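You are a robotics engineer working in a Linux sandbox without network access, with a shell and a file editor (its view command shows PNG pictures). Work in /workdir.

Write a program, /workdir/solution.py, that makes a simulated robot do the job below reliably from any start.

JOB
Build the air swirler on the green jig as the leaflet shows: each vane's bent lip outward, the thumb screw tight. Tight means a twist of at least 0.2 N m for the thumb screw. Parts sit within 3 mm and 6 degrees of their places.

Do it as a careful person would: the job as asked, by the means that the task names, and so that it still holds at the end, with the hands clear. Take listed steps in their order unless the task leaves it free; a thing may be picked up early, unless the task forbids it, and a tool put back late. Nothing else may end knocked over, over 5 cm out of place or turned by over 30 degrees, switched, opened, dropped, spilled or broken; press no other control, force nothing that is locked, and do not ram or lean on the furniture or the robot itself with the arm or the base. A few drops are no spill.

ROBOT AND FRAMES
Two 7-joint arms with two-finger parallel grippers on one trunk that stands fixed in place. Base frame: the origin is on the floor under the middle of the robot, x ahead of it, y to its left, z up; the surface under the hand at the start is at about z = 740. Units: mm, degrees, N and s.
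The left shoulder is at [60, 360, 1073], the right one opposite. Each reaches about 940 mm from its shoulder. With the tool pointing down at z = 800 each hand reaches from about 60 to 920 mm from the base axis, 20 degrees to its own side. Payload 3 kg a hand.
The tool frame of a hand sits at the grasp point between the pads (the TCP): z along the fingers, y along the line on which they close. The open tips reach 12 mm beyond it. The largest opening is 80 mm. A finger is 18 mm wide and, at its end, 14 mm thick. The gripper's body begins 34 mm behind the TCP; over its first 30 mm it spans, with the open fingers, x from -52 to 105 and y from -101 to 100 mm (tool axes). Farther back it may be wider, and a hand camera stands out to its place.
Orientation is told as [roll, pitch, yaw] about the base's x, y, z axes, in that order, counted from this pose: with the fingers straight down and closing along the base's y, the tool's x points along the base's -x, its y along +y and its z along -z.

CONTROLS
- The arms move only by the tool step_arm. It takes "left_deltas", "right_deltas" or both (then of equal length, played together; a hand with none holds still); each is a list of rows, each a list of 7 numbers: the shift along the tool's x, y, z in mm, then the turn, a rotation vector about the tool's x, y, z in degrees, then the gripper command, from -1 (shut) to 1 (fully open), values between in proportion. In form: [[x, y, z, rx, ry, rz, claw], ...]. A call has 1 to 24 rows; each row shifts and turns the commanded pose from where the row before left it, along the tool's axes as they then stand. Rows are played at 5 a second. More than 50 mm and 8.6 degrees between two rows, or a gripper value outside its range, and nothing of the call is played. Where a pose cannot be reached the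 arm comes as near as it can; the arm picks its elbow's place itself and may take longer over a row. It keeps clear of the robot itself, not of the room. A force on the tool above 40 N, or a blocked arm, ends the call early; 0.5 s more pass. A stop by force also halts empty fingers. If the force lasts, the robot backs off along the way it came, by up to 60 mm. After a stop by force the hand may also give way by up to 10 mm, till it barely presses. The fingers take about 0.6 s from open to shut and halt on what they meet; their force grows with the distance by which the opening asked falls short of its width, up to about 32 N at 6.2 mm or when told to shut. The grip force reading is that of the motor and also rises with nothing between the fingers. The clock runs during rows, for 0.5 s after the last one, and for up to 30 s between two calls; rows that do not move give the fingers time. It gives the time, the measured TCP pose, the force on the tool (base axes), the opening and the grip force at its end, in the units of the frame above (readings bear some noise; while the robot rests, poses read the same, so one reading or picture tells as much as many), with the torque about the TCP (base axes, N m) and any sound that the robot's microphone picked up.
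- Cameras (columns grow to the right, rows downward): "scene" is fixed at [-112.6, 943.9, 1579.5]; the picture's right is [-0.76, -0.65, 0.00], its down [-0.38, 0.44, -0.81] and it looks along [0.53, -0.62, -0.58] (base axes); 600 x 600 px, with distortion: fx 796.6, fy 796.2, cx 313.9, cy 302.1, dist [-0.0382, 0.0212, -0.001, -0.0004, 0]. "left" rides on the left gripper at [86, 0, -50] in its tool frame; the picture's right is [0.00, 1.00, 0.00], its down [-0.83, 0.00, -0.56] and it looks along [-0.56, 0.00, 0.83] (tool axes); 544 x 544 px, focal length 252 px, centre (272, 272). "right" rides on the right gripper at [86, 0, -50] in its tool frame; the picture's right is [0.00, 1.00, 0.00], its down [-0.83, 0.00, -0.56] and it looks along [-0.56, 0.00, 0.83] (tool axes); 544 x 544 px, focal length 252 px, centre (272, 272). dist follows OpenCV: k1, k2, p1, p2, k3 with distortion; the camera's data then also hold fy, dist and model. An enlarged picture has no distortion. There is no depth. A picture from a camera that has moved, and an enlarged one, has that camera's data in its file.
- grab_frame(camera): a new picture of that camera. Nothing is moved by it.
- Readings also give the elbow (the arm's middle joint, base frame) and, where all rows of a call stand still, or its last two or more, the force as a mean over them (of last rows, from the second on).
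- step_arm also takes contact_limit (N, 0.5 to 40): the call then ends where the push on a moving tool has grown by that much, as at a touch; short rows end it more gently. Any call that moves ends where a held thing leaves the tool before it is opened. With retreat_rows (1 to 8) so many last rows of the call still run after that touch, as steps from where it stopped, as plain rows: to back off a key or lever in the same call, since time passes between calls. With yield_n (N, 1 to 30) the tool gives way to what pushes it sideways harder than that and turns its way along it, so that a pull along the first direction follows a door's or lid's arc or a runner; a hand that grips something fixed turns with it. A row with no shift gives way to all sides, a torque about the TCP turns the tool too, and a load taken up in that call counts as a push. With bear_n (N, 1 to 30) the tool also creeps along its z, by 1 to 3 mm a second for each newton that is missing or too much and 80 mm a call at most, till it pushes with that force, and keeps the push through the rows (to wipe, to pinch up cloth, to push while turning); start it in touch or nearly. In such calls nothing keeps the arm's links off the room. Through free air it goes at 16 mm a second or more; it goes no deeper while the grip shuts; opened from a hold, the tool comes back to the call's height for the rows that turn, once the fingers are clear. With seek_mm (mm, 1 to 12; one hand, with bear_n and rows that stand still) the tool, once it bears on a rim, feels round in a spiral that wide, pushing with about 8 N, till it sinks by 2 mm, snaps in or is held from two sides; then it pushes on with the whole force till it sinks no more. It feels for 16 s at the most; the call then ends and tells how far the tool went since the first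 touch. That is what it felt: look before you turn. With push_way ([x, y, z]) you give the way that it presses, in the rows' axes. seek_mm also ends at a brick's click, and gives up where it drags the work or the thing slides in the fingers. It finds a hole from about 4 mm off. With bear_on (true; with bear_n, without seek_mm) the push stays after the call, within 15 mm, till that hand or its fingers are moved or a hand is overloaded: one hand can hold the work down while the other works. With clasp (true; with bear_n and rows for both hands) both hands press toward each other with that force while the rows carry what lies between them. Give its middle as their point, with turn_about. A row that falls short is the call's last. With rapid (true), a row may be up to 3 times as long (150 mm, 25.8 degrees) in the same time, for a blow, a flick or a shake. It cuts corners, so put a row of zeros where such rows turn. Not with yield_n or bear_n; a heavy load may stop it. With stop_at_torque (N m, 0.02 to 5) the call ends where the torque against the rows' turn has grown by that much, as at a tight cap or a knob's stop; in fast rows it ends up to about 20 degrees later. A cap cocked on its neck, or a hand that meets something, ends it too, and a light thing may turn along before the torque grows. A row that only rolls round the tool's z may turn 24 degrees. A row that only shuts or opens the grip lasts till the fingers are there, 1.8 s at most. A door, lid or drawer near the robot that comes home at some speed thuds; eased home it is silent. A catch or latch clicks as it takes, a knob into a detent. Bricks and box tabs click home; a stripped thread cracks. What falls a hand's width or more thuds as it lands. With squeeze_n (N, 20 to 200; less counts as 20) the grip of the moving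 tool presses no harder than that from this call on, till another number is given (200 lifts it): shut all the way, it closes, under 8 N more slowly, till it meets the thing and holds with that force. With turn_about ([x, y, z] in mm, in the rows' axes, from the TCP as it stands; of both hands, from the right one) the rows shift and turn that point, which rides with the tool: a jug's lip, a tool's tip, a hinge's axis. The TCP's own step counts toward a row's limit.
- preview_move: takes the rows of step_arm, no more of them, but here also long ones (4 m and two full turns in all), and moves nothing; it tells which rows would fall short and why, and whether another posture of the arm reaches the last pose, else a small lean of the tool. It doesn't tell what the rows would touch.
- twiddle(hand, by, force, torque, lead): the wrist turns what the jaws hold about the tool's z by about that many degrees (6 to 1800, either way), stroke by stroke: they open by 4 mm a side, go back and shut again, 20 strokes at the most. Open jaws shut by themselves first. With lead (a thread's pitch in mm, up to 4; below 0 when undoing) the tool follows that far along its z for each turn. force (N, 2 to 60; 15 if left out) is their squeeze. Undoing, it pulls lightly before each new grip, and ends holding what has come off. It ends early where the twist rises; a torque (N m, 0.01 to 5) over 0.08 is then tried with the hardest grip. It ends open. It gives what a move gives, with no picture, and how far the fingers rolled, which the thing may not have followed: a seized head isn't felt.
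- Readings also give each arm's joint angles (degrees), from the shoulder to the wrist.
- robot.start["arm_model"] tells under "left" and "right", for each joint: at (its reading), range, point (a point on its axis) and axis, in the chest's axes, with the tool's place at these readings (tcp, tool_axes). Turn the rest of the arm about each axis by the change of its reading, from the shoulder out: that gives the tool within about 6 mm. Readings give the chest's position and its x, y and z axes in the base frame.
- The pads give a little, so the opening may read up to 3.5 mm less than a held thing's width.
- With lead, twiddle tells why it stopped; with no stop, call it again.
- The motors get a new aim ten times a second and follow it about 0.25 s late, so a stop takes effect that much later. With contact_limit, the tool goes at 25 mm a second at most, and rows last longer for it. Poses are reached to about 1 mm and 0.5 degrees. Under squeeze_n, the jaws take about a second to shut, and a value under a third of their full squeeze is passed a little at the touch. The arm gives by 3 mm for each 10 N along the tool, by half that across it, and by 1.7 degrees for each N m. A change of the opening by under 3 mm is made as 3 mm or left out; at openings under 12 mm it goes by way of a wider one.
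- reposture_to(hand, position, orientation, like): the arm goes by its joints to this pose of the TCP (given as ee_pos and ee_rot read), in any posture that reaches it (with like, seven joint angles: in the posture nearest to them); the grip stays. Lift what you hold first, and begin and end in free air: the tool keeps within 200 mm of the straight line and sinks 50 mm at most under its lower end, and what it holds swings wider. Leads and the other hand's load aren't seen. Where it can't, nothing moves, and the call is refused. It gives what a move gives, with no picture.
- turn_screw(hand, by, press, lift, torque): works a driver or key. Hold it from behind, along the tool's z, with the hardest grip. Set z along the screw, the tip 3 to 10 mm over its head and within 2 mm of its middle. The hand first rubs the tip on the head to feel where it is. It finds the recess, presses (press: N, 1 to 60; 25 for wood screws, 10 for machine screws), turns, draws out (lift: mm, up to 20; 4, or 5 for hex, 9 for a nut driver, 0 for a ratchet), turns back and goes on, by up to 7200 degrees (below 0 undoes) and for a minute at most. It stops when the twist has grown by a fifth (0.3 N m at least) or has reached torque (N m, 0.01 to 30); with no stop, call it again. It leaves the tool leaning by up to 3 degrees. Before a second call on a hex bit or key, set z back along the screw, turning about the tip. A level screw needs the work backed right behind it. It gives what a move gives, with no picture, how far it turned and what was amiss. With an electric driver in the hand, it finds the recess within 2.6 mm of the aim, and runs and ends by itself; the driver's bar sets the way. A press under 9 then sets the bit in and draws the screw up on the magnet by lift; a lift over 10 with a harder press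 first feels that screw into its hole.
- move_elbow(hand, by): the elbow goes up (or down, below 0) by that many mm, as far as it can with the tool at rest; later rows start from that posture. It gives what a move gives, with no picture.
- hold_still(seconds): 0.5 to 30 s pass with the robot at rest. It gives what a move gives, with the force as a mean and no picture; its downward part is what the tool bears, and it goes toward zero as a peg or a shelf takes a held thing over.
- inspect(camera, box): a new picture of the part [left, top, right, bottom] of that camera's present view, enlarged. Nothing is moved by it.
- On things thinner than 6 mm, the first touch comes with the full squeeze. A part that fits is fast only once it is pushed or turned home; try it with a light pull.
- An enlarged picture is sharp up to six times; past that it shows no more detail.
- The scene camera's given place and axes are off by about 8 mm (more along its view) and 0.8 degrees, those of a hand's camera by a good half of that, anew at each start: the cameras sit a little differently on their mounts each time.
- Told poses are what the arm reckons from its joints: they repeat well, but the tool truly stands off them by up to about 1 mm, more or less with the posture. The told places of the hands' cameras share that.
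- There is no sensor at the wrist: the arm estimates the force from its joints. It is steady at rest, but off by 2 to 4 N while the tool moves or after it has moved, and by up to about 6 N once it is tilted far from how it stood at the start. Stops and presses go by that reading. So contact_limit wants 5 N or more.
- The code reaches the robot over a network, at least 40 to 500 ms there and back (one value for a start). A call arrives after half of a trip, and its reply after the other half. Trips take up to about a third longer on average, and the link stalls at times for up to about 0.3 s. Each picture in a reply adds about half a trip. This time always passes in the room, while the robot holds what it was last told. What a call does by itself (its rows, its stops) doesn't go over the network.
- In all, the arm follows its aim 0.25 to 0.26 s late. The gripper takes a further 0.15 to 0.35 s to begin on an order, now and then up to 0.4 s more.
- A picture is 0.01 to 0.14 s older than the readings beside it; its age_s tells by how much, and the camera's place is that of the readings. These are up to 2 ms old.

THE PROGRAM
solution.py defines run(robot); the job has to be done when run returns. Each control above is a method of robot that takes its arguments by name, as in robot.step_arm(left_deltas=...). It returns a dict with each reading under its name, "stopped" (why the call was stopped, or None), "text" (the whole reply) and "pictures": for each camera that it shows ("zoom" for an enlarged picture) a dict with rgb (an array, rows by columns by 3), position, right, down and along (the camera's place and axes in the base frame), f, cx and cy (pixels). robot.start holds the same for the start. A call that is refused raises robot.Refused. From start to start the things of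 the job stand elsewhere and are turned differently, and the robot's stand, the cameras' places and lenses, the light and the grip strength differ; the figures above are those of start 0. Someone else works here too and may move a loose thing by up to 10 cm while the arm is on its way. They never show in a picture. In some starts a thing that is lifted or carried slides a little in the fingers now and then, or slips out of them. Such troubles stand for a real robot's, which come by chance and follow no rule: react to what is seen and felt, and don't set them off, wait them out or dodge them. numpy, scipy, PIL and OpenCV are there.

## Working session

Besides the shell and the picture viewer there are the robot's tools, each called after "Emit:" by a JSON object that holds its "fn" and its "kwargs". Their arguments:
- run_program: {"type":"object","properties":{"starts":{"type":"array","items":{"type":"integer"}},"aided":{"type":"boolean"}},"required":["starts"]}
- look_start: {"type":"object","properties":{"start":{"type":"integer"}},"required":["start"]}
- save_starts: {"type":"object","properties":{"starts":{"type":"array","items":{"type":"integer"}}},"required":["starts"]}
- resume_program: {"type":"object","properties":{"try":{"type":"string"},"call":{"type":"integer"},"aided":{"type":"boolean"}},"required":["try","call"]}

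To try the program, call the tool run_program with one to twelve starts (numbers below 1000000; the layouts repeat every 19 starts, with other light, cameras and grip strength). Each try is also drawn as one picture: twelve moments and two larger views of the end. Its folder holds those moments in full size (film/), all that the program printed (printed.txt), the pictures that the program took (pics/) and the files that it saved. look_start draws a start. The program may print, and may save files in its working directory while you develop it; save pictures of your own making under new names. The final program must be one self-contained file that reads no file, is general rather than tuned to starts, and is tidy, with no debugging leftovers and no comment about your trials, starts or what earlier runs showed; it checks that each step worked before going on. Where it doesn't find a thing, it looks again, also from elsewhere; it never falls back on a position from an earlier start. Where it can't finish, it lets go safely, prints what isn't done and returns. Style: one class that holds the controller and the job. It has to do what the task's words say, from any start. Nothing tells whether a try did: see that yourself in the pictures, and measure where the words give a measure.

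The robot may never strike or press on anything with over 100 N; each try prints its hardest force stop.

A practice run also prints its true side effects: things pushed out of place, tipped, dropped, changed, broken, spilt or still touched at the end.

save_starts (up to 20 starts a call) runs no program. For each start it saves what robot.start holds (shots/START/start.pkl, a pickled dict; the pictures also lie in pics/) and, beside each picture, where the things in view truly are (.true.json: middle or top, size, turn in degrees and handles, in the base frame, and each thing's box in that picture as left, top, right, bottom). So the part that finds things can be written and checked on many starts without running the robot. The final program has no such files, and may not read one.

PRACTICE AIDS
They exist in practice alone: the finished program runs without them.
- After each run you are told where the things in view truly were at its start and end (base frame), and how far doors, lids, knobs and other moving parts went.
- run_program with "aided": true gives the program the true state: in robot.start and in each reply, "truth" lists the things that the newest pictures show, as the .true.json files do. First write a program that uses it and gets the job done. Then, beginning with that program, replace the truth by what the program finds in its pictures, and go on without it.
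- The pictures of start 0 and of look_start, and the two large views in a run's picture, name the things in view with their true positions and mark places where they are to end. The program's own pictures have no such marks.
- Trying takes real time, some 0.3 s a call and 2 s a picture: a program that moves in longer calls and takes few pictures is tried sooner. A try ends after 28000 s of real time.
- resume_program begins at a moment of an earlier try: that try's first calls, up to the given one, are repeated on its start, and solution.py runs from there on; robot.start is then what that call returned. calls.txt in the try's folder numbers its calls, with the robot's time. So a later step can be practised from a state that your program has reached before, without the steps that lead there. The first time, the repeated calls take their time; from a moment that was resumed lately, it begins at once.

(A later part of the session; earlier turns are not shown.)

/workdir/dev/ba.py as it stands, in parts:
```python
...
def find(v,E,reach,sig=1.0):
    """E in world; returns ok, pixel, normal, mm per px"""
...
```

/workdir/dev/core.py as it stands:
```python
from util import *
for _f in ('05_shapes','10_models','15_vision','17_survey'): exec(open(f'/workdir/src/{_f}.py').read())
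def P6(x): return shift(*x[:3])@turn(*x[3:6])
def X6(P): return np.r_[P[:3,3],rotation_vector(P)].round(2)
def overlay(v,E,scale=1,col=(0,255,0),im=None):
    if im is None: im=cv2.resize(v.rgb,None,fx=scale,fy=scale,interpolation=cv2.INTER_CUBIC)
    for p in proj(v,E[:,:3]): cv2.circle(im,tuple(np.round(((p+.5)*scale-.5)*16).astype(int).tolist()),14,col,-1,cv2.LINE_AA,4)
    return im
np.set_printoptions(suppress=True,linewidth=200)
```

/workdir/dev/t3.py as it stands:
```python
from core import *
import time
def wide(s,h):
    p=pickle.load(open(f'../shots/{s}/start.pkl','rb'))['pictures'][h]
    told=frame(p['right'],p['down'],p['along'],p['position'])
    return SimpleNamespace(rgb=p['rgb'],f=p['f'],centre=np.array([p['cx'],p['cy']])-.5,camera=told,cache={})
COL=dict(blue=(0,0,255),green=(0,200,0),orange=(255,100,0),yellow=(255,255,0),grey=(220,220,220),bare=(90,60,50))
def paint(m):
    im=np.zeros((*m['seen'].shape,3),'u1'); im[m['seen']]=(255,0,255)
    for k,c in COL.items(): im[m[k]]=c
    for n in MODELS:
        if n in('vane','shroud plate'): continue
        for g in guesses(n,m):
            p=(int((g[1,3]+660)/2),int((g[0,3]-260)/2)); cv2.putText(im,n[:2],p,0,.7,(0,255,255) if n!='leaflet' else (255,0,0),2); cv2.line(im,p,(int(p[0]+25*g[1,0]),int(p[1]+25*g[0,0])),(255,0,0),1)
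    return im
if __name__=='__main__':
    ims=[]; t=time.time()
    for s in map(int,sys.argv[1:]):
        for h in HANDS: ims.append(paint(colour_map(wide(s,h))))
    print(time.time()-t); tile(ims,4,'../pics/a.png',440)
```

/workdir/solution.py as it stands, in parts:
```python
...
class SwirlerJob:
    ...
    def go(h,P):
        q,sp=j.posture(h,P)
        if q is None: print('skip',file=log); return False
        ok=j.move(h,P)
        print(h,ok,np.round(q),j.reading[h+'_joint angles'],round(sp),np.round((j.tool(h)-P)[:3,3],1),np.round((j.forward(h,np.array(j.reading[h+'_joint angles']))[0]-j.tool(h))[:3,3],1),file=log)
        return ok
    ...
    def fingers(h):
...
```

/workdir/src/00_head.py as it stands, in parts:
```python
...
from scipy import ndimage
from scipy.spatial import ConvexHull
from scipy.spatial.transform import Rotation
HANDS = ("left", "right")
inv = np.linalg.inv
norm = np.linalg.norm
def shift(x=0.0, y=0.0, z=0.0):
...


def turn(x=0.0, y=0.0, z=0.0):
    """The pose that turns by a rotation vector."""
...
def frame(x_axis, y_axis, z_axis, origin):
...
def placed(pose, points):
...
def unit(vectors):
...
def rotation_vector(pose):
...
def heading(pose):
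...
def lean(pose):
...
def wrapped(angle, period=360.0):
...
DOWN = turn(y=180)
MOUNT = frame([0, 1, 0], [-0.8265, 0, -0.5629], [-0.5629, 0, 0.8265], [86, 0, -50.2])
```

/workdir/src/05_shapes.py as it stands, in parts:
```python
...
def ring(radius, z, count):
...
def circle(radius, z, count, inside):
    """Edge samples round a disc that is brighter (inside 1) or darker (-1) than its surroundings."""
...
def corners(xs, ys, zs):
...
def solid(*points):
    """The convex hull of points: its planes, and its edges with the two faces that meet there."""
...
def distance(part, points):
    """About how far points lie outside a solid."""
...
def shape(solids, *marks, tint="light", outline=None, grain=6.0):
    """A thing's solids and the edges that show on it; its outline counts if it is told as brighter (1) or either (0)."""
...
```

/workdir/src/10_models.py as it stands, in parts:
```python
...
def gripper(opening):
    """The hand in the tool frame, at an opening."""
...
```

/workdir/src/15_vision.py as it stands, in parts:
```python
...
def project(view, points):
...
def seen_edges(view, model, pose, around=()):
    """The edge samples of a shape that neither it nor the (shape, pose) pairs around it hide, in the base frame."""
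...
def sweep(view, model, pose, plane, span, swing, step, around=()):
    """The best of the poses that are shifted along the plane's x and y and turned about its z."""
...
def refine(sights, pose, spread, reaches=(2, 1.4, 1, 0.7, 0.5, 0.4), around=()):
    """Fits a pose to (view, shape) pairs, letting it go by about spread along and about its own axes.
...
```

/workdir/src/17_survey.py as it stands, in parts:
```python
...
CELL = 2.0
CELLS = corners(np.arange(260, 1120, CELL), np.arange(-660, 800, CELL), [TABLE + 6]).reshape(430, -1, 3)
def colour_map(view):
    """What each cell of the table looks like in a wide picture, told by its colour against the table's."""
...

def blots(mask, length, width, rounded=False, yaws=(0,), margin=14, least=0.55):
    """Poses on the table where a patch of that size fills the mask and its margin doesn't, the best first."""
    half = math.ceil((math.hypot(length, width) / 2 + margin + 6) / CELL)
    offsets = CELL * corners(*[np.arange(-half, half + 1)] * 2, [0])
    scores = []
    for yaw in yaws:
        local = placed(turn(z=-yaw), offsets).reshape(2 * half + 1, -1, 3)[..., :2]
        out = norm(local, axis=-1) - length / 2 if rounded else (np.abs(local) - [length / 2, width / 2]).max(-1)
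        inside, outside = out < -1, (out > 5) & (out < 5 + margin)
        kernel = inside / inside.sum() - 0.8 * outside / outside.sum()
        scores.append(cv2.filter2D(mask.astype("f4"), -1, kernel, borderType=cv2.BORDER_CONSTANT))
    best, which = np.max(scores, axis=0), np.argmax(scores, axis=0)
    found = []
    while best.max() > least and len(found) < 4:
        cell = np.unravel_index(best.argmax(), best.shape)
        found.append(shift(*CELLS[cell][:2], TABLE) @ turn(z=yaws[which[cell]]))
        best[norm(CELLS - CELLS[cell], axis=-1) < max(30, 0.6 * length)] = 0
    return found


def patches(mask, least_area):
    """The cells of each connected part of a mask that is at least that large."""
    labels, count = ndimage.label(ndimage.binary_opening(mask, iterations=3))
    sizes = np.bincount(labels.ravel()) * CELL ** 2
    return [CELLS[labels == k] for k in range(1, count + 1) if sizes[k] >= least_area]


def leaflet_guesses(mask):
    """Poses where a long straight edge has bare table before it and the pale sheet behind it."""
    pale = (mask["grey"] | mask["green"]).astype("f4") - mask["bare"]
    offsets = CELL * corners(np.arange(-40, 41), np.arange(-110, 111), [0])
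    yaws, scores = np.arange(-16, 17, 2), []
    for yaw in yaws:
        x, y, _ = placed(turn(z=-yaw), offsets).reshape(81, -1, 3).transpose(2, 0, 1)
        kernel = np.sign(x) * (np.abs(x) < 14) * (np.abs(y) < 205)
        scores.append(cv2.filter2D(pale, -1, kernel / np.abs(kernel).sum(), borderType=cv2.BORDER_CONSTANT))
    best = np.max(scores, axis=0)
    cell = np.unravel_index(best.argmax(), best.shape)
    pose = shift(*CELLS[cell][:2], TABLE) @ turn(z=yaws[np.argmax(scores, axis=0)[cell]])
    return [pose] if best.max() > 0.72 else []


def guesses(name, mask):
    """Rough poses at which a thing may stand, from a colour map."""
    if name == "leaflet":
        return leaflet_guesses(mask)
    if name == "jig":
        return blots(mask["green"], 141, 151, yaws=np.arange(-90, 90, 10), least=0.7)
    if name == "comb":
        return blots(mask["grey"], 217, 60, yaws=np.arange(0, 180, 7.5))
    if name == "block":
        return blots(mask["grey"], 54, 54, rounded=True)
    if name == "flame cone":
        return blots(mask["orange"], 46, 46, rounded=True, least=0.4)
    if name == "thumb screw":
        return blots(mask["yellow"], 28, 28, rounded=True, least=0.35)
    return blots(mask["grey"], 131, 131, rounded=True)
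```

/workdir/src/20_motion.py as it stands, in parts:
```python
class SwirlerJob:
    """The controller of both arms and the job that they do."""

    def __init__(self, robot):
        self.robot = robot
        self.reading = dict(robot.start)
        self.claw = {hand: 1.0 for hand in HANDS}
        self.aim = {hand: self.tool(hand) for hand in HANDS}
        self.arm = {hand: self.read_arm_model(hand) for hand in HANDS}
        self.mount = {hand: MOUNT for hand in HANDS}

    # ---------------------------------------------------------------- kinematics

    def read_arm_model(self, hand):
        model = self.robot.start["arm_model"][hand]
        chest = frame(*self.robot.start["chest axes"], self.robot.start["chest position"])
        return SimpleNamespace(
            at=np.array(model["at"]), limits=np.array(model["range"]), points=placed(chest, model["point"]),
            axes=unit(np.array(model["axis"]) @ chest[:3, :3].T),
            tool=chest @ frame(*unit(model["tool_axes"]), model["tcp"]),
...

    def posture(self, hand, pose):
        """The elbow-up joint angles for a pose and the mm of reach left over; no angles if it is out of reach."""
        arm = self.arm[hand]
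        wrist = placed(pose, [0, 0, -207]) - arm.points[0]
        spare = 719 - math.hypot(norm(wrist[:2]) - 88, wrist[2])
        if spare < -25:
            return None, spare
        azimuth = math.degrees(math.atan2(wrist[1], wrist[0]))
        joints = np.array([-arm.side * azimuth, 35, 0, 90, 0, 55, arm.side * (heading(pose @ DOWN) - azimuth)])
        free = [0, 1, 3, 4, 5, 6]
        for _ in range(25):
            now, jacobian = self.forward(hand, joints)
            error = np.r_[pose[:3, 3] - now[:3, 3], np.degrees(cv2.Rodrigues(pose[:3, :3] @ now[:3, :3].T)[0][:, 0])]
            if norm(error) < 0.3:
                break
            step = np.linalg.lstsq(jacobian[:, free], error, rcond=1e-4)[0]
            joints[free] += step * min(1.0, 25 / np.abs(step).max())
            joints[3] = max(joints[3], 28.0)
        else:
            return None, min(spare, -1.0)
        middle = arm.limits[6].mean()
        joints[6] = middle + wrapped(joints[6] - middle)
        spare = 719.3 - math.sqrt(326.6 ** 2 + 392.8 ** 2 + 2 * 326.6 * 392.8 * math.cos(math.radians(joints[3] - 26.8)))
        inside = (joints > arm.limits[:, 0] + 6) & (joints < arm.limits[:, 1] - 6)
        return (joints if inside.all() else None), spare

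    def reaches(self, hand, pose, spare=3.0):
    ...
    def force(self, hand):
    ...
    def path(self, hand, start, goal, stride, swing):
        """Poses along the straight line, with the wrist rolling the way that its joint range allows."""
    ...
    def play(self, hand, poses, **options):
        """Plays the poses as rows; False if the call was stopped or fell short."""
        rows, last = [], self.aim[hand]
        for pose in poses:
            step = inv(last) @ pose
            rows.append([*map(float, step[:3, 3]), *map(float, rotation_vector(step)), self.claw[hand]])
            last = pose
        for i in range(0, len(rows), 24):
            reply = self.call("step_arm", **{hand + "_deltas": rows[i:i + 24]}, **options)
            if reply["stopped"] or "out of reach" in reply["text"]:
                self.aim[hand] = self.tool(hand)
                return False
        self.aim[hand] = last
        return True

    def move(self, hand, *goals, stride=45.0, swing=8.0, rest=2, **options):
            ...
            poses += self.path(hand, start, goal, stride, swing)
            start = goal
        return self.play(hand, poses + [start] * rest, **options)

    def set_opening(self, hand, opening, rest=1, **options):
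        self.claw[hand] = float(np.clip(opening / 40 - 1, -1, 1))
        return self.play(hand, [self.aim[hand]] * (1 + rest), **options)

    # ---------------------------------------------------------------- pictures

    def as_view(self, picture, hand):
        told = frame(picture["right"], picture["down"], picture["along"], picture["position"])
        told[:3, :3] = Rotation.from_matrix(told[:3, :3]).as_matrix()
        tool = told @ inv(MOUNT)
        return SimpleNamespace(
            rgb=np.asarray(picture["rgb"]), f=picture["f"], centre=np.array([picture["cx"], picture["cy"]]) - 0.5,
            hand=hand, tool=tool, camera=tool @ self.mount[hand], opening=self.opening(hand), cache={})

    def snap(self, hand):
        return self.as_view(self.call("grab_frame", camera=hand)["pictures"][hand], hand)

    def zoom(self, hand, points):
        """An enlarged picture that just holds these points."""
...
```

View /workdir/pics/a.png

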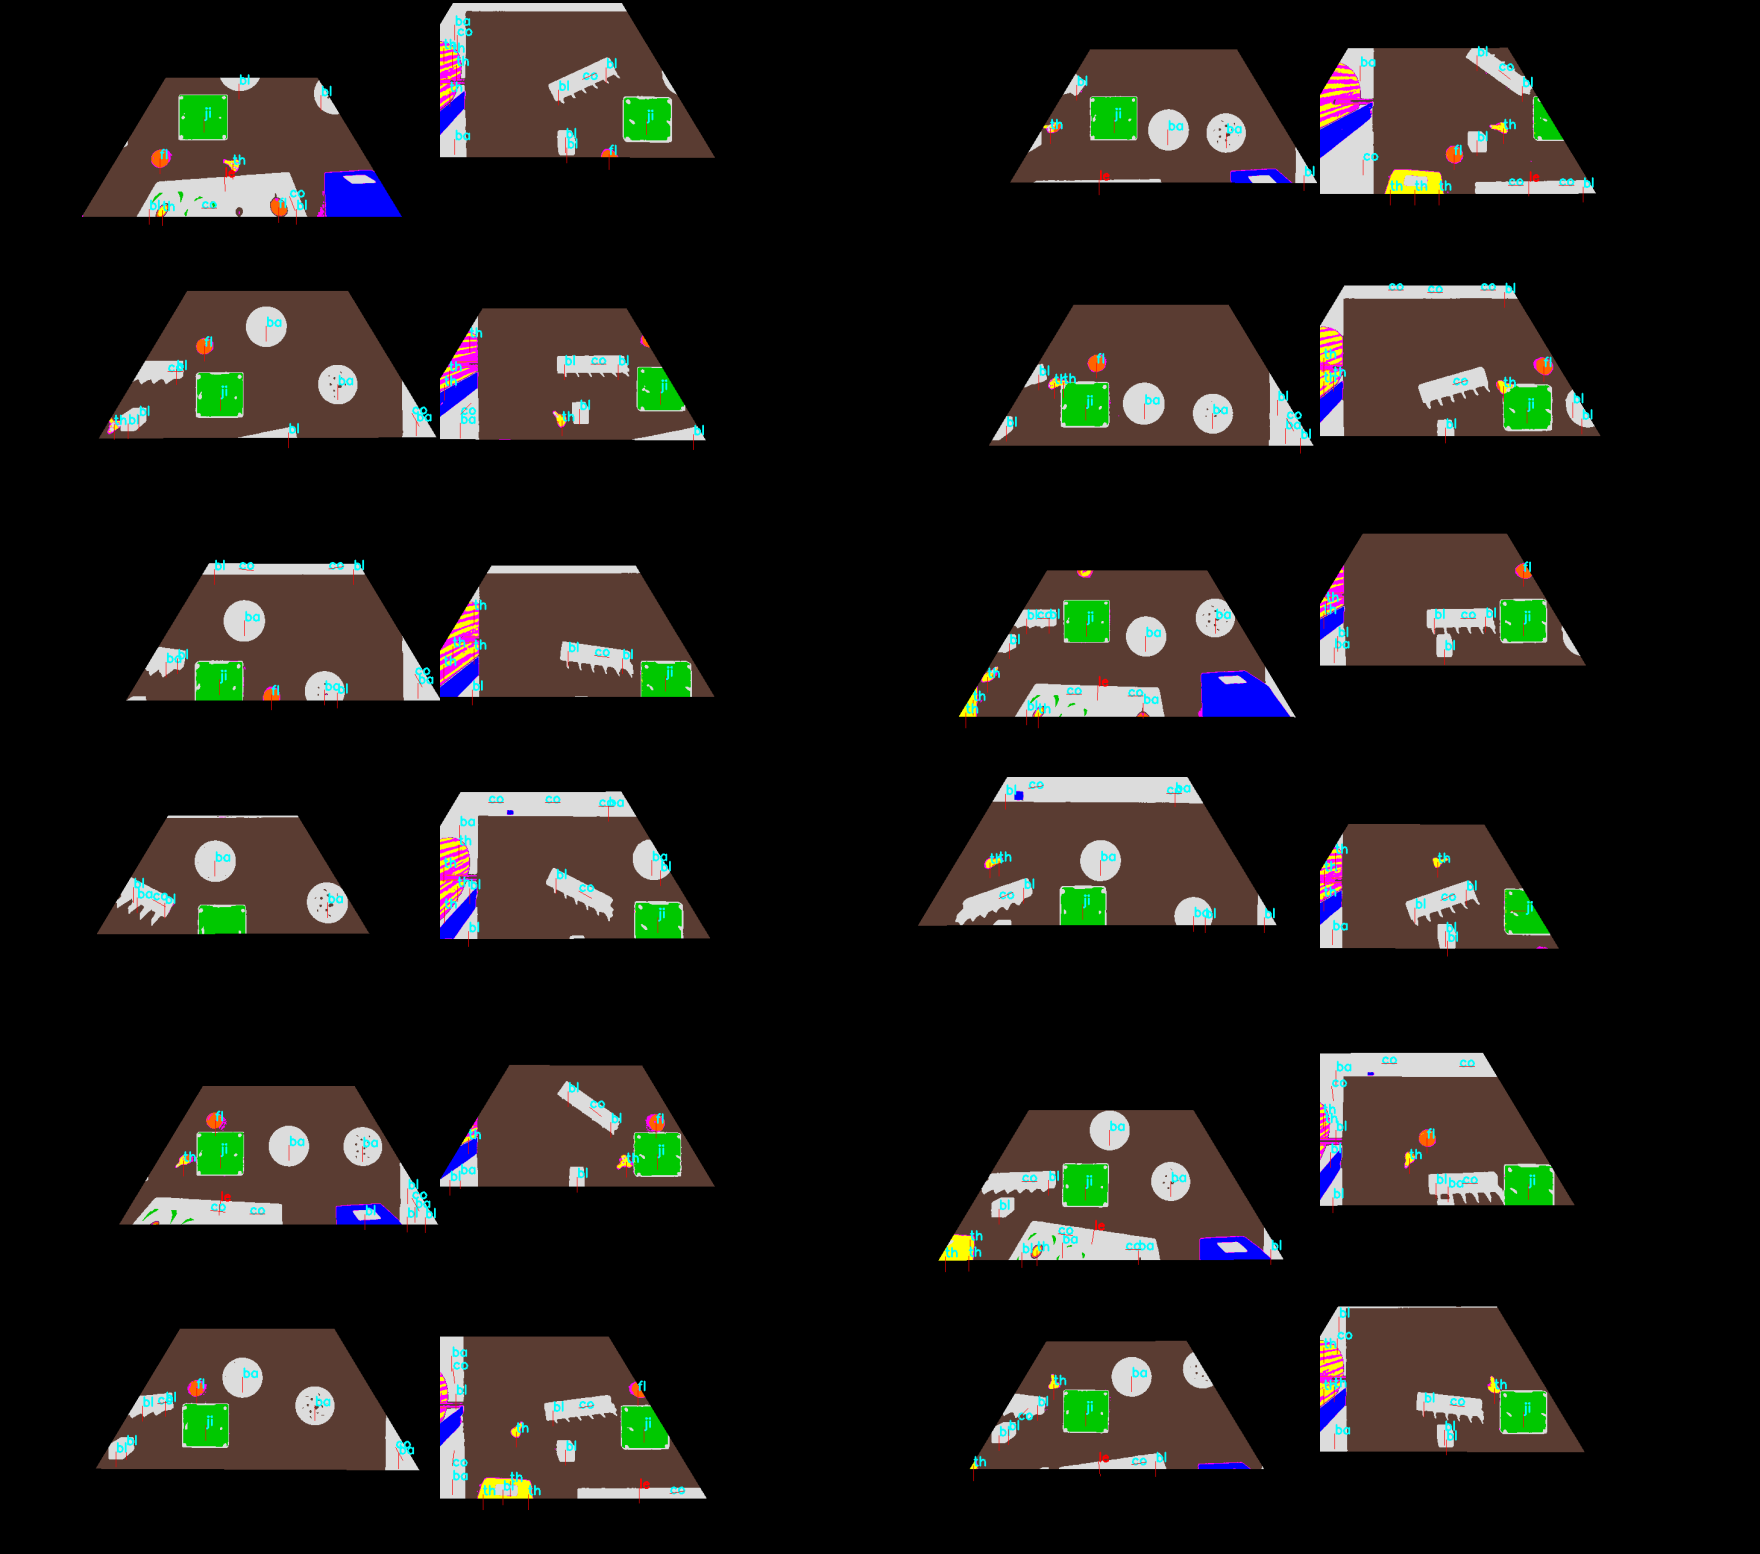

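```bash
cd /workdir/src; python3 - <<'E'
s=open('17_survey.py').read()
a=s.index('def blots'); b=s.index('def patches')
s=s[:a]+'''def share_in(mask, region):
    """For each cell, the share of a region about it that the mask fills."""
    return cv2.filter2D(mask.astype("f4"), -1, region / region.sum(), borderType=cv2.BORDER_CONSTANT)


def blots(mask, ground, length, width=None, yaws=(0,), least=0.5):
    """Poses where a disc or an oblong of that size fills the mask with ground about it, the best first."""
    half = math.ceil((length * 0.75 + 24) / CELL)
    offsets = CELL * corners(*[np.arange(-half, half + 1)] * 2, [0])
    scores = []
    for yaw in yaws:
        local = placed(turn(z=-yaw), offsets).reshape(2 * half + 1, -1, 3)[..., :2]
        out = (np.abs(local) - [length / 2, width / 2]).max(-1) if width else norm(local, axis=-1) - length / 2
        scores.append(share_in(mask, out < -1) * share_in(ground, (out > 6) & (out < 22)))
    best, which = np.max(scores, axis=0), np.argmax(scores, axis=0)
    found = []
    while best.max() > least and len(found) < 3:
        cell = np.unravel_index(best.argmax(), best.shape)
        found.append(shift(*CELLS[cell][:2], TABLE) @ turn(z=yaws[which[cell]]))
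        best[norm(CELLS - CELLS[cell], axis=-1) < max(40, 0.6 * length)] = 0
    return found


'''+s[b:]
a=s.index('def leaflet_guesses')
s=s[:a]+'''def leaflet_guesses(mask):
    """The pose where a long straight edge has bare table before it and the pale sheet behind it."""
    offsets = CELL * corners(np.arange(-40, 41), np.arange(-110, 111), [0])
    yaws, scores = np.arange(-18, 19, 2), []
    for yaw in yaws:
        x, y, _ = placed(turn(z=-yaw), offsets).reshape(81, -1, 3).transpose(2, 0, 1)
        strip = (np.abs(x) < 14) & (np.abs(y) < 210)
        scores.append(share_in(mask["grey"], strip & (x > 0)) * share_in(mask["bare"], strip & (x < 0)))
    best = np.max(scores, axis=0)
    cell = np.unravel_index(best.argmax(), best.shape)
    pose = shift(*CELLS[cell][:2], TABLE) @ turn(z=yaws[np.argmax(scores, axis=0)[cell]])
    return [pose] if best.max() > 0.6 else []


def guesses(name, mask):
    """Rough poses at which a thing may stand, from a colour map."""
    ground = mask["bare"] | mask["green"]
    if name == "leaflet":
        return leaflet_guesses(mask)
    if name == "jig":
        return blots(mask["green"], mask["bare"], 141, 151, np.arange(-90, 90, 10))
    if name == "comb":
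        return blots(mask["grey"], ground, 217, 60, np.arange(0, 180, 7.5))
    if name == "block":
        return blots(mask["grey"], ground, 58)
    if name == "flame cone":
        return blots(mask["orange"], ground, 48, least=0.3)
    if name == "thumb screw":
        return [pose @ shift(z=13.7) for pose in blots(mask["yellow"], ground, 30, least=0.22)]
    return blots(mask["grey"], ground, 131)
'''
open('17_survey.py','w').write(s)

s=open('20_motion.py').read()
a=s.index('    def __init__'); b=s.index('    # ---------------------------------------------------------------- kinematics')
s=s[:a]+'''    def __init__(self, robot):
        self.robot = robot
        self.reading = dict(robot.start)
        self.claw = {hand: 1.0 for hand in HANDS}
        self.aim = {hand: self.tool(hand) for hand in HANDS}
        self.arm = {hand: self.read_arm_model(hand) for hand in HANDS}
        self.mount = {hand: MOUNT for hand in HANDS}
        self.models = {**MODELS, **{name: MODELS["vane"] for name in VANES}}
        self.place = {}
        self.ever = {kind: np.zeros(CELLS.shape[:2], bool) for kind in ("bare", "blue", "yellow")}
        self.done = []

'''+s[b:]
s=s.replace('''    def posture(self, hand, pose):
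        """The elbow-up joint angles for a pose and the mm of reach left over; no angles if it is out of reach."""
        arm = self.arm[hand]
        wrist = placed(pose, [0, 0, -207]) - arm.points[0]
        spare = 719 - math.hypot(norm(wrist[:2]) - 88, wrist[2])
        if spare < -25:
            return None, spare
        azimuth = math.degrees(math.atan2(wrist[1], wrist[0]))
        joints = np.array([-arm.side * azimuth, 35, 0, 90, 0, 55, arm.side * (heading(pose @ DOWN) - azimuth)])
''','''    def rough_posture(self, hand, pose):
        """A first guess at the joint angles for a pose, and at the mm of reach left over."""
        arm = self.arm[hand]
        wrist = placed(pose, [0, 0, -207]) - arm.points[0]
        azimuth = math.degrees(math.atan2(wrist[1], wrist[0]))
        roll = arm.side * (math.degrees(math.atan2(-pose[0, 1], pose[1, 1])) - azimuth)
        return (np.array([-arm.side * azimuth, 35, 0, 90, 0, 55, roll]),
                719 - math.hypot(norm(wrist[:2]) - 88, wrist[2]))

    def strain(self, hand, pose):
        """How awkward a pose is for the arm; infinite if it is plainly out of reach."""
        joints, spare = self.rough_posture(hand, pose)
        if spare < -15:
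            return math.inf
        return 0.3 * max(0.0, 35 - spare) + (wrapped(joints[6] - self.arm[hand].limits[6].mean()) / 55) ** 2

    def posture(self, hand, pose):
        """The elbow-up joint angles for a pose and the mm of reach left over; no angles if it is out of reach."""
        arm = self.arm[hand]
        joints, spare = self.rough_posture(hand, pose)
        if spare < -25:
            return None, spare
''')
s='\n\n'+s if not s.startswith('\n') else s
a=s.index('\n    # ---------------------------------------------------------------- pictures')
pics=s[a:]; s=s[:a]
open('20_motion.py','w').write(s); open('25_pictures.py','w').write(pics)
E
cat > 12_grips.py <<'E'


def grips(point, spins, tilts, width, opening, floor=-math.inf):
    """Ways to hold a thing: the tool's poses in its frame, with the pads' middle at a point or raised off a floor."""
    found = []
    for spin, tilt in itertools.product(spins, tilts):
        pose = shift(*point) @ turn(z=spin) @ DOWN @ turn(y=tilt) @ shift(z=-3.25)
        lowest = placed(pose, [[-7, 0, 12], [7, 0, 12], [-9.2, 0, 9.5], [9.2, 0, 9.5]])[:, 2].min()
        found.append(SimpleNamespace(pose=shift(z=max(0.0, floor - lowest)) @ pose, tilt=abs(tilt), width=width,
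                                     opening=opening))
    return found


VANES = [f"vane {k + 1}" for k in range(6)]
ALL_ROUND = range(0, 360, 15)
LEANS = (0, 15, -15, 30, -30, 45)
GRIPS = {
    "back plate": grips((0, 0, 35.8), ALL_ROUND, (0, 10, -10, 20, -20, 30), 26.2, 46),
    "shroud plate": grips((0, 0, 12), ALL_ROUND, (0, 10, -10, 20), 30, 48, floor=3.9),
    "flame cone": grips((0, 0, 15.5), ALL_ROUND, LEANS, 48.3, 64),
    "vane": grips((-1.5, 0, 26.8), (0, 180), (0, 8, -8, 16, -16, 24, -24, 32, -32, 40), 3, 17),
    "thumb screw": grips((0, 0, 0), (180,), (45, 55), 28, 42),
    "lying screw": grips((0, 0, 0), (0, 180), LEANS, 28, 42) + grips((15.5, 0, 0), (90, 270), LEANS, 44, 58)}

# Where a part goes: what it sits on, its possible poses there, and from how high it is guided by that.
SEATS = {
    "back plate": ("jig", [shift(z=12) @ turn(z=30 + 60 * k) for k in range(6)], 9.5),
    "shroud plate": ("back plate", [shift(z=46) @ turn(z=60 * k) for k in range(6)], 19.5),
    "flame cone": ("shroud plate", [shift(z=12) @ turn(z=spin) for spin in ALL_ROUND], 8.0),
    "thumb screw": ("flame cone", [shift(z=40) @ turn(z=spin) @ TO_TIP for spin in ALL_ROUND], 11.0)}
TAB = 7.4
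STANDOFF = shift(z=-75)
HIGH = 1050.0
PARKED = {"left": shift(420, 480, HIGH) @ DOWN, "right": shift(420, -480, HIGH) @ DOWN}
LOOKOUTS = [(hand, shift(x, y, HIGH) @ DOWN) for hand, x, y in (
    ("left", 520, 380), ("left", 720, 380), ("left", 720, 110), ("left", 520, 110),
    ("right", 520, -330), ("right", 720, -330), ("right", 720, -90), ("right", 520, -90))]
MORE_LOOKOUTS = [(hand, shift(x, side * y, HIGH) @ turn(z=side * yaw) @ DOWN)
                 for x, y, yaw in ((400, 240, 0), (780, 230, 0), (620, 0, 60), (620, 420, -70), (620, 520, 0))
                 for hand, side in (("left", 1), ("right", -1))]
E
cat > 30_world.py <<'E'

    # ---------------------------------------------------------------- what stands where

    def pose(self, name):
        """The pose of a thing; each has its place in the base frame (None), on another thing or in a hand."""
        if name is None:
            return np.eye(4)
        if name in HANDS:
            return self.tool(name)
        base, relative = self.place[name]
        return self.pose(base) @ relative

    def put(self, name, base, pose):
        self.place[name] = base, inv(self.pose(base)) @ pose

    def resting(self, name, seen):
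        """The thing's known pose, moved level to where it was seen."""
        known = self.pose(name)
        about = shift(*known[:3, 3])
        return shift(*(seen - known)[:2, 3]) @ about @ turn(z=heading(seen @ inv(known))) @ inv(about) @ known

    def update(self, name, seen):
        self.put(name, self.place[name][0], self.resting(name, seen))

    def on(self, base):
        return [name for name, (under, _) in self.place.items() if under == base]

    def things(self, *skip):
        return [(self.models[name], self.pose(name)) for name in self.place if name not in skip]

    def clear(self, points, things, margin):
        """Whether points keep that far from the table and the things."""
        if points[:, 2].min() < TABLE + margin:
            return False
        for model, pose in things:
            near = points[norm(points - placed(pose, model.middle), axis=1) < model.radius + margin]
            if len(near) and any(distance(part, placed(inv(pose), near)).min() < margin for part in model.solids):
                return False
        return True

    # ---------------------------------------------------------------- seeing

    def fit(self, view, name, start, spread, span=0.0, swing=0.0, step=2.0, plane=None):
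        """The pose near start at which a thing fits a picture best, and how well it does."""
        model = self.models[name]
        around = self.things(name) + [(gripper(round(view.opening)), view.tool)]
        if span:
            start = sweep(view, model, start, shift(*start[:3, 3]) if plane is None else plane, span, swing, step, around)
        return refine([(view, model)], start, spread, around=around)

    def sighting(self, view, name, span=5.0, swing=4.0):
        """Where a picture shows a thing that should stand as before, or None."""
        round_thing = name == "flame cone"
        pose, quality = self.fit(view, name, self.pose(name), [4, 4, 0.8, 0.3, 0.3, 0.01 if round_thing else 3],
                                 span, 0 if round_thing else swing, 1.5)
        if quality < 0.6:
            return None
        self.update(name, pose)
        return pose

    def close_up(self, hand, *names, margin=8.0):
        points = np.vstack([placed(self.pose(name), self.models[name].points) for name in names])
        return self.zoom(hand, (points[:, None] + corners(*[[-margin, margin]] * 2, [0])).reshape(-1, 3))

    def calibrate(self, hand):
        """Finds how the hand's camera really sits, from close pictures of the fingers."""
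        for pitch in (25, 0, 40):
            self.travel(hand, shift(*PARKED[hand][:3, 3]) @ turn(y=pitch) @ DOWN)
            views = []
            for opening, spans in ((3, [(-22, 22)]), (80, [(-64, -36), (36, 64)])):
                self.set_opening(hand, opening)
                views += [self.zoom(hand, placed(self.tool(hand), corners([-9, 9], span, [-16, 16]))) for span in spans]
            mount, quality = find_mount(views)
            if quality > 0.8:
                self.mount[hand] = mount
                return
        raise RuntimeError(f"the {hand} camera could not be calibrated")

    def identify(self, hand, name, guess):
        """Checks a guess in a close picture and notes the thing's place if it is right."""
        model = self.models[name]
        if name == "leaflet":
            view = self.zoom(hand, placed(guess, corners([-20, 60], [-240, 240], [0, 60])))
        else:
            size = norm(model.points[:, :2], axis=1).max() + 14
            view = self.zoom(hand, placed(guess, np.vstack([ring(size, 0, 12), ring(size / 2, 45, 4)])))
        span, swing, step = {"leaflet": (20, 3, 3), "jig": (12, 8, 2), "comb": (24, 10, 3), "block": (24, 45, 3),
                             "flame cone": (20, 0, 2), "thumb screw": (24, 180, 3)}.get(name, (12, 30, 2))
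        pose, quality = self.fit(view, name, guess, [5, 5, 0.8, 0.3, 0.3, 4 if swing else 0.01], span, swing, step)
        if quality < 0.7:
            return False
        self.put(name, None, guess)
        self.update(name, pose)
        if name == "comb":
            self.count_vanes(view)
        return True

    def count_vanes(self, view):
        """Turns the comb's frame so that its vanes' lips point the way that they do in the picture."""
        if not any(name in self.place for name in VANES):
            for name, slot in zip(VANES, COMB_SLOTS):
                self.place[name] = "comb", slot
        comb, scores = self.pose("comb"), []
        for spin in (0, 180):
            self.put("comb", None, comb @ turn(z=spin))
            scores.append(sum(self.fit(view, name, self.pose(name), [0.5, 0.5, 0.5, 0.5, 0.5, 0.5])[1]
                              for name in self.on("comb")))
        self.put("comb", None, comb @ turn(z=180 * int(np.argmax(scores))))

    def look_out(self, hand, pose, names):
        """Looks over the table from a pose; gives those of the things that it didn't find."""
        self.travel(hand, pose)
        mask = colour_map(self.snap(hand))
        for kind in self.ever:
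            self.ever[kind] |= mask[kind]
        return [name for name in names
                if not any(self.vacant(guess) and self.identify(hand, name, guess) for guess in guesses(name, mask))]

    def vacant(self, pose):
        """Whether no large thing is known to stand there."""
        point = [[*pose[:2, 3], TABLE + 1.5]]
        return all(distance(model.solids[0], placed(inv(where), point))[0] > 0
                   for model, where in self.things("jig") if model.radius > 50)

    def survey(self):
        missing = ["leaflet", "jig", "back plate", "shroud plate", "comb", "flame cone", "thumb screw", "block"]
        for hand, pose in LOOKOUTS:
            missing = self.look_out(hand, pose, missing)
        for cells in patches((self.ever["blue"] | self.ever["yellow"]) & ~self.ever["bare"], 6000):
            name = f"bin {len(self.place)}"
            rim = cv2.boxPoints(cv2.minAreaRect(cells[:, :2].astype("f4")))
            self.models[name] = shape([solid([[*corner, z] for corner in rim for z in (TABLE, TABLE + 125)])], grain=60)
            self.put(name, None, np.eye(4))
        for hand, pose in MORE_LOOKOUTS:
            if set(missing) - {"block"} and self.reaches(hand, pose):
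                missing = self.look_out(hand, pose, missing)
        if set(missing) - {"block"}:
            raise RuntimeError("not found: " + ", ".join(missing))

    def find_again(self, name):
        """Searches the table for a thing that isn't where it was, from nearby first."""
        last = self.pose(name)
        riders = {rider: self.place.pop(rider) for rider in self.on(name)}
        del self.place[name]
        lookouts = sorted(LOOKOUTS + MORE_LOOKOUTS,
                          key=lambda lookout: norm((placed(lookout[1], [-40, 0, 0]) - last[:3, 3])[:2]))
        for hand, pose in lookouts:
            if self.reaches(hand, pose) and not self.look_out(hand, pose, [name]):
                self.place.update(riders)
                return
        raise RuntimeError(f"the {name} was not found again")
E
cat > 40_handling.py <<'E'

    # ---------------------------------------------------------------- getting about

    def hand_points(self, hand):
        """Points on the hand and on what it holds, in the tool frame."""
        return np.vstack([gripper(round(self.opening(hand))).points]
                         + [placed(self.place[name][1], self.models[name].points) for name in self.on(hand)])

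    def route(self, hand, goal):
        """Way points to a goal: up, over everything in the way, and down."""
        start, points, things = self.aim[hand], self.hand_points(hand), self.things(*self.on(hand))
        lowest = max(start[2, 3], goal[2, 3])
        for heights in [(start[2, 3], goal[2, 3])] + [(z, z) for z in np.arange(lowest, max(lowest, HIGH) + 50, 20)]:
            ends = []
            for end, z in zip((start, goal), heights):
                end = shift(z=z - end[2, 3]) @ end
                inward = unit((self.arm[hand].points[0] - end[:3, 3]) * [1, 1, 0])
                ends.append(shift(*inward * np.clip(3 - self.posture(hand, end)[1], 0, 40)) @ end)
            poses = ends[:1] + self.path(hand, *ends, 14, 7)
            if (all(self.clear(placed(pose, points), things, 9) for pose in poses)
                    and all(self.posture(hand, pose)[1] > 0.5 for pose in poses[1::3])):
                return [*ends, goal]
        raise RuntimeError(f"no free way for the {hand} hand")

    def travel(self, hand, goal):
        """Takes a hand to a pose through free air, with the other hand out of its way."""
        other = HANDS[hand == "left"]
        if goal is not PARKED[hand] and norm((self.aim[other] - PARKED[other])[:3, 3]) > 30:
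            self.travel(other, PARKED[other])
        for _ in range(3):
            way = [pose for pose in self.route(hand, goal)]
            arrived = self.move(hand, *way)
            self.check_load(hand)
            if arrived or norm((self.tool(hand) - goal)[:3, 3]) < 3 and norm(rotation_vector(inv(goal) @ self.tool(hand))) < 2:
                return
        raise RuntimeError(f"the {hand} hand did not get where it should")

    def check_load(self, hand):
        for name in self.on(hand):
            if self.opening(hand) < self.grip.width * 0.5:
                self.put(name, None, self.pose(name))
                raise RuntimeError(f"the {name} slipped out of the fingers")

    # ---------------------------------------------------------------- planning

    def workable(self, hand, pose, grip, things, rise):
        """Whether the open hand can come to a pose and leave it, and lift its load that high from there."""
        if not all(self.reaches(hand, end) for end in (pose, shift(z=rise) @ pose, pose @ STANDOFF)):
            return False
        points = gripper(grip.opening).points
        return all(self.clear(placed(pose @ shift(z=-back), points), things, 1.2) for back in (0, 8, 16, 28, 45, 75))

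    def plan(self, name, holds, seats):
        """The easiest (hand, grip, seat) by which a thing can be taken from where it is to one of the seats."""
        pose, options = self.pose(name), []
        for hand, grip in itertools.product(HANDS, holds):
            cost = 0.5 * grip.tilt + self.strain(hand, pose @ grip.pose)
            if cost < math.inf:
                options += [(cost + self.strain(hand, seat @ grip.pose), hand, grip, seat) for seat in seats]
        here, there, can_take = self.things(), self.things(name), {}
        for cost, hand, grip, seat in sorted(options, key=lambda option: option[0]):
            if cost < math.inf:
                if (hand, id(grip)) not in can_take:
                    can_take[hand, id(grip)] = self.workable(hand, pose @ grip.pose, grip, here, 30)
                if can_take[hand, id(grip)] and self.workable(hand, seat @ grip.pose, grip, there, 35):
                    return hand, grip, seat
        return None

    # ---------------------------------------------------------------- taking and seating

    def ease(self, hand, goal, stride, limit):
        """Moves straight to a goal and stops at a touch."""
        return self.move(hand, goal, stride=stride, contact_limit=limit)

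    def offset(self, hand, goal, point):
        """How far a point of the tool frame is from where it would be with the tool at the goal."""
        return placed(self.tool(hand), point) - placed(goal, point)

    def look_before_taking(self, hand, name):
        """Where the thing is seen from the hand's present pose, or None."""
        if name not in VANES:
            return self.sighting(self.close_up(hand, name), name)
        base, slot = self.place[name]
        view = self.close_up(hand, base, name)
        seen = self.sighting(view, base)
        if seen is None:
            return None
        pose, quality = self.fit(view, name, seen @ slot, [0.5, 0.5, 0.3, 0.7, 0.5, 0.7])
        return pose if quality > 0.45 else None

    def take(self, hand, name, grip):
        """Grips a thing and lifts it; False if it wasn't where it had been, so that the plan must be made anew."""
        expected = self.pose(name)
        self.travel_open(hand, expected @ grip.pose @ STANDOFF, grip.opening)
        seen = self.look_before_taking(hand, name)
        if seen is None:
            self.find_again(self.place[name][0] if name in VANES else name)
            return False
        goal = seen @ grip.pose
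        if not self.workable(hand, goal, grip, self.things(), 30):
            return False
        near = goal @ shift(z=-30)
        self.move(hand, near, stride=25)
        goal_aim = shift(*-self.offset(hand, near, [0, 0, 0])) @ goal
        if not self.ease(hand, goal_aim, 5, 10):
            self.move(hand, goal @ STANDOFF, stride=20)
            return False
        self.set_opening(hand, 0, rest=2)
        if not grip.width - 4.5 < self.opening(hand) < grip.width + 1.5 or self.opening(hand) < 1.5:
            self.let_go(hand, grip.opening)
            return False
        self.grip = grip
        self.put(name, hand, self.centred(hand, seen, grip))
        self.move(hand, shift(z=12) @ self.aim[hand], stride=4, rest=0)
        self.check_load(hand)
        return True

    def centred(self, hand, seen, grip):
        """A thing's pose once the pads have drawn it to their middle."""
        tool = self.tool(hand)
        along = (inv(tool) @ seen @ grip.pose)[:3, 3]
        return tool @ shift(along[0], 0, along[2]) @ inv(grip.pose)

    def travel_open(self, hand, goal, opening):
        if abs(self.opening(hand) - opening) > 1.5:
            self.set_opening(hand, opening, rest=0)
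        self.travel(hand, goal)

    def let_go(self, hand, opening):
        for name in self.on(hand):
            self.put(name, None, self.pose(name))
        self.set_opening(hand, opening, rest=2)
        self.move(hand, self.aim[hand] @ shift(z=-20), stride=7, rest=0)
        self.move(hand, self.aim[hand] @ shift(z=20) @ STANDOFF, stride=28)

    def see_load(self, view, name):
        """Measures how the thing sits in the fingers."""
        spread = [2, 0.4, 2, 1, 3, 1] if name in VANES else [2, 2, 2, 2, 2, 2]
        if name == "flame cone":
            spread[5] = 0.01
        if name == "thumb screw":
            spread[3] = 0.01
        start = self.pose(name)
        pose, quality = self.fit(view, name, start, spread)
        if quality < 0.8:
            other, better = self.fit(view, name, start, spread, 9, 20, 1.5, view.tool @ turn(x=90))
            if better > quality + 0.05:
                pose, quality = other, better
        if quality > 0.5:
            self.put(name, view.hand, pose)
        return quality > 0.5

    def seat(self, hand, name, base, relative, entry):
        """Lowers the held thing into its seat on a base, guided by pictures and by touch, and lets it go."""
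        foot = placed(inv(self.pose(base) @ relative), (self.pose(base) @ relative)[:3, 3] - [0, 0, 37.6 * (name == "thumb screw")])
        for attempt in range(6):
            hover = shift(z=entry + 14) @ self.pose(base) @ relative @ inv(self.place[name][1])
            if attempt == 0:
                self.travel(hand, hover)
            else:
                self.move(hand, hover, stride=10)
                self.check_load(hand)
            view = self.close_up(hand, name, *[base] * (base is not None), margin=3)
            self.see_load(view, name)
            seen = self.sighting(view, base, 3, 1.5) if base else None
            goal = (self.pose(base) if seen is None else seen) @ relative @ inv(self.place[name][1])
            if norm((shift(z=entry + 14) @ goal - hover)[:3, 3]) > 4 and attempt < 3:
                continue
            if self.lower(hand, goal, entry, placed(self.place[name][1], foot)):
                self.place[name] = base, relative
                self.let_go(hand, self.grip.opening)
                return
            self.move(hand, shift(z=entry + 6 - self.offset(hand, goal, [0, 0, 0])[2]) @ self.aim[hand], stride=5, rest=0)
        raise RuntimeError(f"the {name} would not go into its seat")

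    def lower(self, hand, goal, entry, foot):
        """Goes down to the goal, keeping a point of the tool frame on its line; True if it got there."""
        trim = np.zeros(3)
        for height in (entry + 7, entry + 4, entry + 1.8):
            above = shift(z=height) @ goal
            self.move(hand, shift(*trim) @ above, stride=4)
            miss = self.offset(hand, above, foot)
            trim -= np.where(np.abs(miss) > 0.2, 0.8 * miss, 0)
        self.ease(hand, shift(*trim) @ shift(z=-1.5) @ goal, 1.5, 12)
        self.check_load(hand)
        return self.offset(hand, goal, foot)[2] < 1.5

    def seated(self, hand, name):
        """Checks in a picture that a thing sits where it was put."""
        base, relative = self.place[name]
        view = self.close_up(hand, name, base)
        seen = self.sighting(view, base, 2, 1)
        expected = (self.pose(base) if seen is None else seen) @ relative
        spread = [1.5, 1.5, 1.5, 1.5, 1.5, 1.5]
        if name == "flame cone":
            spread[5] = 0.01
        if name == "thumb screw":
            spread[3] = 0.01
        pose, quality = self.fit(view, name, expected, spread)
        error = inv(expected) @ pose
        return quality > 0.45 and norm(error[:3, 3]) < 2.2 and norm(rotation_vector(error)) < 4
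E
cat > 50_job.py <<'E'

    # ---------------------------------------------------------------- the job

    def install(self, name):
        base, seats, entry = SEATS[name]
        for _ in range(6):
            plan = self.plan(name, GRIPS[name], [self.pose(base) @ seat for seat in seats])
            if plan is None and name == "thumb screw":
                self.lay_screw_anew()
                continue
            if plan is None:
                raise RuntimeError(f"no hand can bring the {name} to its seat")
            hand, grip, seat = plan
            relative = inv(self.pose(base)) @ seat
            if self.take(hand, name, grip):
                self.seat(hand, name, base, relative, entry)
                self.seated(hand, name)
                return
        raise RuntimeError(f"the {name} could not be taken")

    def lay_screw_anew(self):
        """Lays the screw on a free spot, pointing a way that lets a leaning hand take it and stand it up."""
        name = "thumb screw"
        base, seats, _ = SEATS[name]
        here, others = self.pose(name), self.things(name)
        stands = [(hand, grip) for hand in HANDS for grip in GRIPS[name]
                  if any(self.workable(hand, self.pose(base) @ seat @ grip.pose, grip, others, 35) for seat in seats)]
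        free = ndimage.binary_erosion(self.ever["bare"], iterations=25)
        spots = sorted(CELLS[::20, ::20][free[::20, ::20]], key=lambda spot: norm(spot - [560, here[1, 3] / 2, TABLE]))
        for spot, yaw in itertools.product(spots, (0, 30, -30, 60, -60, 90, -90)):
            lying = shift(*spot[:2], TABLE + 13.7) @ turn(z=yaw)
            if (self.clear(placed(shift(z=14) @ lying, ring(60, -13, 24)), others, 12)
                    and any(self.strain(hand, lying @ grip.pose) < 10
                            and self.workable(hand, lying @ grip.pose, grip, others, 30) for hand, grip in stands)):
                plan = self.plan(name, GRIPS["lying screw"], [lying])
                if plan:
                    hand, grip, _ = plan
                    if self.take(hand, name, grip):
                        self.seat(hand, name, None, lying, 0)
                    return
        raise RuntimeError("no hand can take the thumb screw")

    def next_vane_move(self):
        """The first move of the shortest relay that fills the hardest free slot: vane, hand, grip, base, slot."""
        slots = [(base, slot) for base, all_slots in (("comb", COMB_SLOTS), ("back plate", PLATE_SLOTS))
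                 for slot in all_slots]
        holder = [next((name for name in self.on(base) if self.place[name][1] is slot), None) for base, slot in slots]
        costs = np.full((len(slots), 2, len(GRIPS["vane"])), math.inf)
        for (i, (base, slot)), (h, hand), (g, grip) in itertools.product(*map(enumerate, (slots, HANDS, GRIPS["vane"]))):
            if base == "comb" or holder[i] is None:
                costs[i, h, g] = 0.25 * grip.tilt + self.strain(hand, self.pose(base) @ slot @ grip.pose)
        checked = set()
        while True:
            hops = costs[:, None] + costs[None] + 60
            hop = hops.reshape(12, 12, -1).min(-1)
            hop[:, [name is not None for name in holder]] = math.inf
            total, before = shortest_path(np.where(np.isfinite(hop), hop, 0), return_predecessors=True)
            sources = [i for i in range(6) if holder[i]]
            targets = [i for i in range(6, 12) if holder[i] is None]
            target = max(targets, key=lambda i: total[sources, i].min())
            source = min(sources, key=lambda i: total[i, target])
            if total[source, target] == math.inf:
                raise RuntimeError("no hand can bring a vane to its slot")
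            chain = [target]
            while chain[0] != source:
                chain.insert(0, before[source, chain[0]])
            uses = [(i, *np.unravel_index(hops[a, b].argmin(), costs.shape[1:]))
                    for a, b in zip(chain, chain[1:]) for i in (a, b)]
            fresh = set(uses) - checked
            if not fresh:
                _, h, g = uses[0]
                return holder[source], HANDS[h], GRIPS["vane"][g], *slots[chain[1]]
            for i, h, g in fresh:
                (base, slot), grip = slots[i], GRIPS["vane"][g]
                if not self.workable(HANDS[h], self.pose(base) @ slot @ grip.pose, grip, self.things(), 30):
                    costs[i, h, g] = math.inf
            checked |= fresh

    def install_vanes(self):
        for _ in range(30):
            if not self.on("comb"):
                return
            name, hand, grip, base, slot = self.next_vane_move()
            if self.take(hand, name, grip):
                self.seat(hand, name, base, slot, TAB)
                self.seated(hand, name)
        raise RuntimeError("the vanes could not all be set")

    def build(self):
        for hand in HANDS:
            self.move(hand, shift(z=max(0.0, HIGH - self.aim[hand][2, 3])) @ self.aim[hand], rest=0)
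            self.travel(hand, PARKED[hand])
        for hand in HANDS:
            self.calibrate(hand)
        self.survey()
        self.install("back plate")
        self.install_vanes()
        for name in ("shroud plate", "flame cone", "thumb screw"):
            self.install(name)
E
sed -i 's/^from scipy.spatial import ConvexHull/from scipy.sparse.csgraph import shortest_path\nfrom scipy.spatial import ConvexHull/' 00_head.py
cat > ../dev/harness.py <<'E'


import pickle, time, traceback
np.set_printoptions(suppress=True, linewidth=200)
LOG = open('log.txt', 'w'); N = [0]; CALLS = [0]; JOB = [None]; TAG = ['']
def X6(P): return ' '.join('%.1f' % a for a in np.r_[P[:3, 3], rotation_vector(P)])
def log(*a): print('%5.0f c%d' % (JOB[0].reading.get('time_s', 0), CALLS[0]), *a, file=LOG, flush=True)
def brief(a):
    if isinstance(a, np.ndarray) and a.shape == (4, 4): return '<%.0f %.0f %.0f h%.0f l%.0f>' % (*a[:3, 3], heading(a), lean(a))
    if isinstance(a, np.ndarray): return str(a.round(1)) if a.size < 8 else '[..]'
    if isinstance(a, SimpleNamespace): return 'grip' + brief(a.pose) if hasattr(a, 'tilt') else 'view'
    if isinstance(a, (tuple, list)): return '(' + ' '.join(map(brief, a)) + ')' if len(a) < 7 else '[%d]' % len(a)
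    return str(a)
def wrap(name):
    f = getattr(SwirlerJob, name)
    def g(self, *a, **k):
        log('>', name, *map(brief, a)); t = time.process_time()
        try: r = f(self, *a, **k)
        except Exception as e: log('!', name, repr(e)); raise
        log('<', name, brief(r), 'cpu %.1f' % (time.process_time() - t)); return r
    setattr(SwirlerJob, name, g)
for _n in 'calibrate survey find_again take seat lower seated plan next_vane_move lay_screw_anew tighten recover'.split():
    if hasattr(SwirlerJob, _n): wrap(_n)
_call = SwirlerJob.call
def call(self, control, **k):
    r = _call(self, control, **k); CALLS[0] += 1
    if r.get('stopped') or 'out of reach' in r['text'] or control not in ('step_arm', 'inspect', 'grab_frame'):
        log('  call', control, r.get('stopped'), '|', ' '.join(l for l in r['text'].split('\n') if not l.startswith(('left_', 'right_', 'chest', 'time_s')))[:300])
    if 'contact_limit' in k:
        h = 'left' if 'left_deltas' in k else 'right'; log('  eased', brief(self.tool(h)[:3, 3]), 'F', self.force(h), 'open', self.opening(h))
    return r
SwirlerJob.call = call
_offset = SwirlerJob.offset
def offset(self, *a):
    r = _offset(self, *a); log('  offset', r.round(2)); return r
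SwirlerJob.offset = offset
_view = SwirlerJob.as_view
def as_view(self, *a):
    v = _view(self, *a); N[0] += 1; v.n = N[0]; v.drawn = v.rgb.copy()
    d = {k: x for k, x in vars(v).items() if k not in ('cache', 'drawn')}
    pickle.dump((d, dict(place=self.place, models={k: m for k, m in self.models.items() if k.startswith('bin')}, read={k: x for k, x in self.reading.items() if k != 'pictures'})), open('v%03d.pkl' % v.n, 'wb'))
    cv2.imwrite('v%03d.jpg' % v.n, v.drawn[..., ::-1]); return v
SwirlerJob.as_view = as_view
_fit = SwirlerJob.fit
def fit(self, view, name, start, *a, **k):
    pose, q = _fit(self, view, name, start, *a, **k)
    log('  fit v%d' % view.n, name, 'q%.2f' % q, 'd', X6(inv(start) @ pose), brief(pose))
    E = seen_edges(view, self.models[name], pose, self.things(name) + [(gripper(round(view.opening)), view.tool)])
    for p in project(view, E[:, :3]): cv2.circle(view.drawn, tuple(np.round(p * 16).astype(int).tolist()), 12, (0, 255, 0) if q > .6 else (255, 0, 255), -1, cv2.LINE_AA, 4)
    cv2.putText(view.drawn, str(view.n), (2, 540), 0, .6, (255, 255, 0), 2); cv2.imwrite('v%03d.jpg' % view.n, view.drawn[..., ::-1])
    return pose, q
SwirlerJob.fit = fit
_mount = find_mount
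def find_mount(views):
    m, q = _mount(views); log('  mount q%.2f' % q, X6(inv(MOUNT) @ m)); return m, q
def run(robot):
    job = JOB[0] = SwirlerJob(robot)
    try:
        job.build(); log('END'); print('END', job.reading['time_s'])
    except Exception as e:
        log(traceback.format_exc()); print('FAILED', repr(e))
E
cat > ../dev/build.sh <<'E'
cd /workdir; cat src/[0-8]*.py dev/harness.py > solution.py; python3 -c "compile(open('solution.py').read(),'s','exec')"
E
cd ../dev; sed -i "s/'10_models',/'10_models','12_grips',/" core.py; sh build.sh; cd /tmp; python3 -c "
import time; t=time.time(); exec(open('/workdir/solution.py').read()); print(time.time()-t, len(gripper(40).points), {k:(len(m.points),round(m.radius)) for k,m in MODELS.items()})"; cd /workdir/dev; python3 t3.py 12 13 14 15 16 17 18 0 3 8
```

```text
0.3543367385864258 3168 {'jig': (428, 104), 'back plate': (806, 73), 'shroud plate': (626, 66), 'comb': (340, 112), 'vane': (458, 29), 'flame cone': (308, 26), 'thumb screw': (390, 26), 'block': (130, 34), 'leaflet': (172, 267)}
29.30747890472412
```

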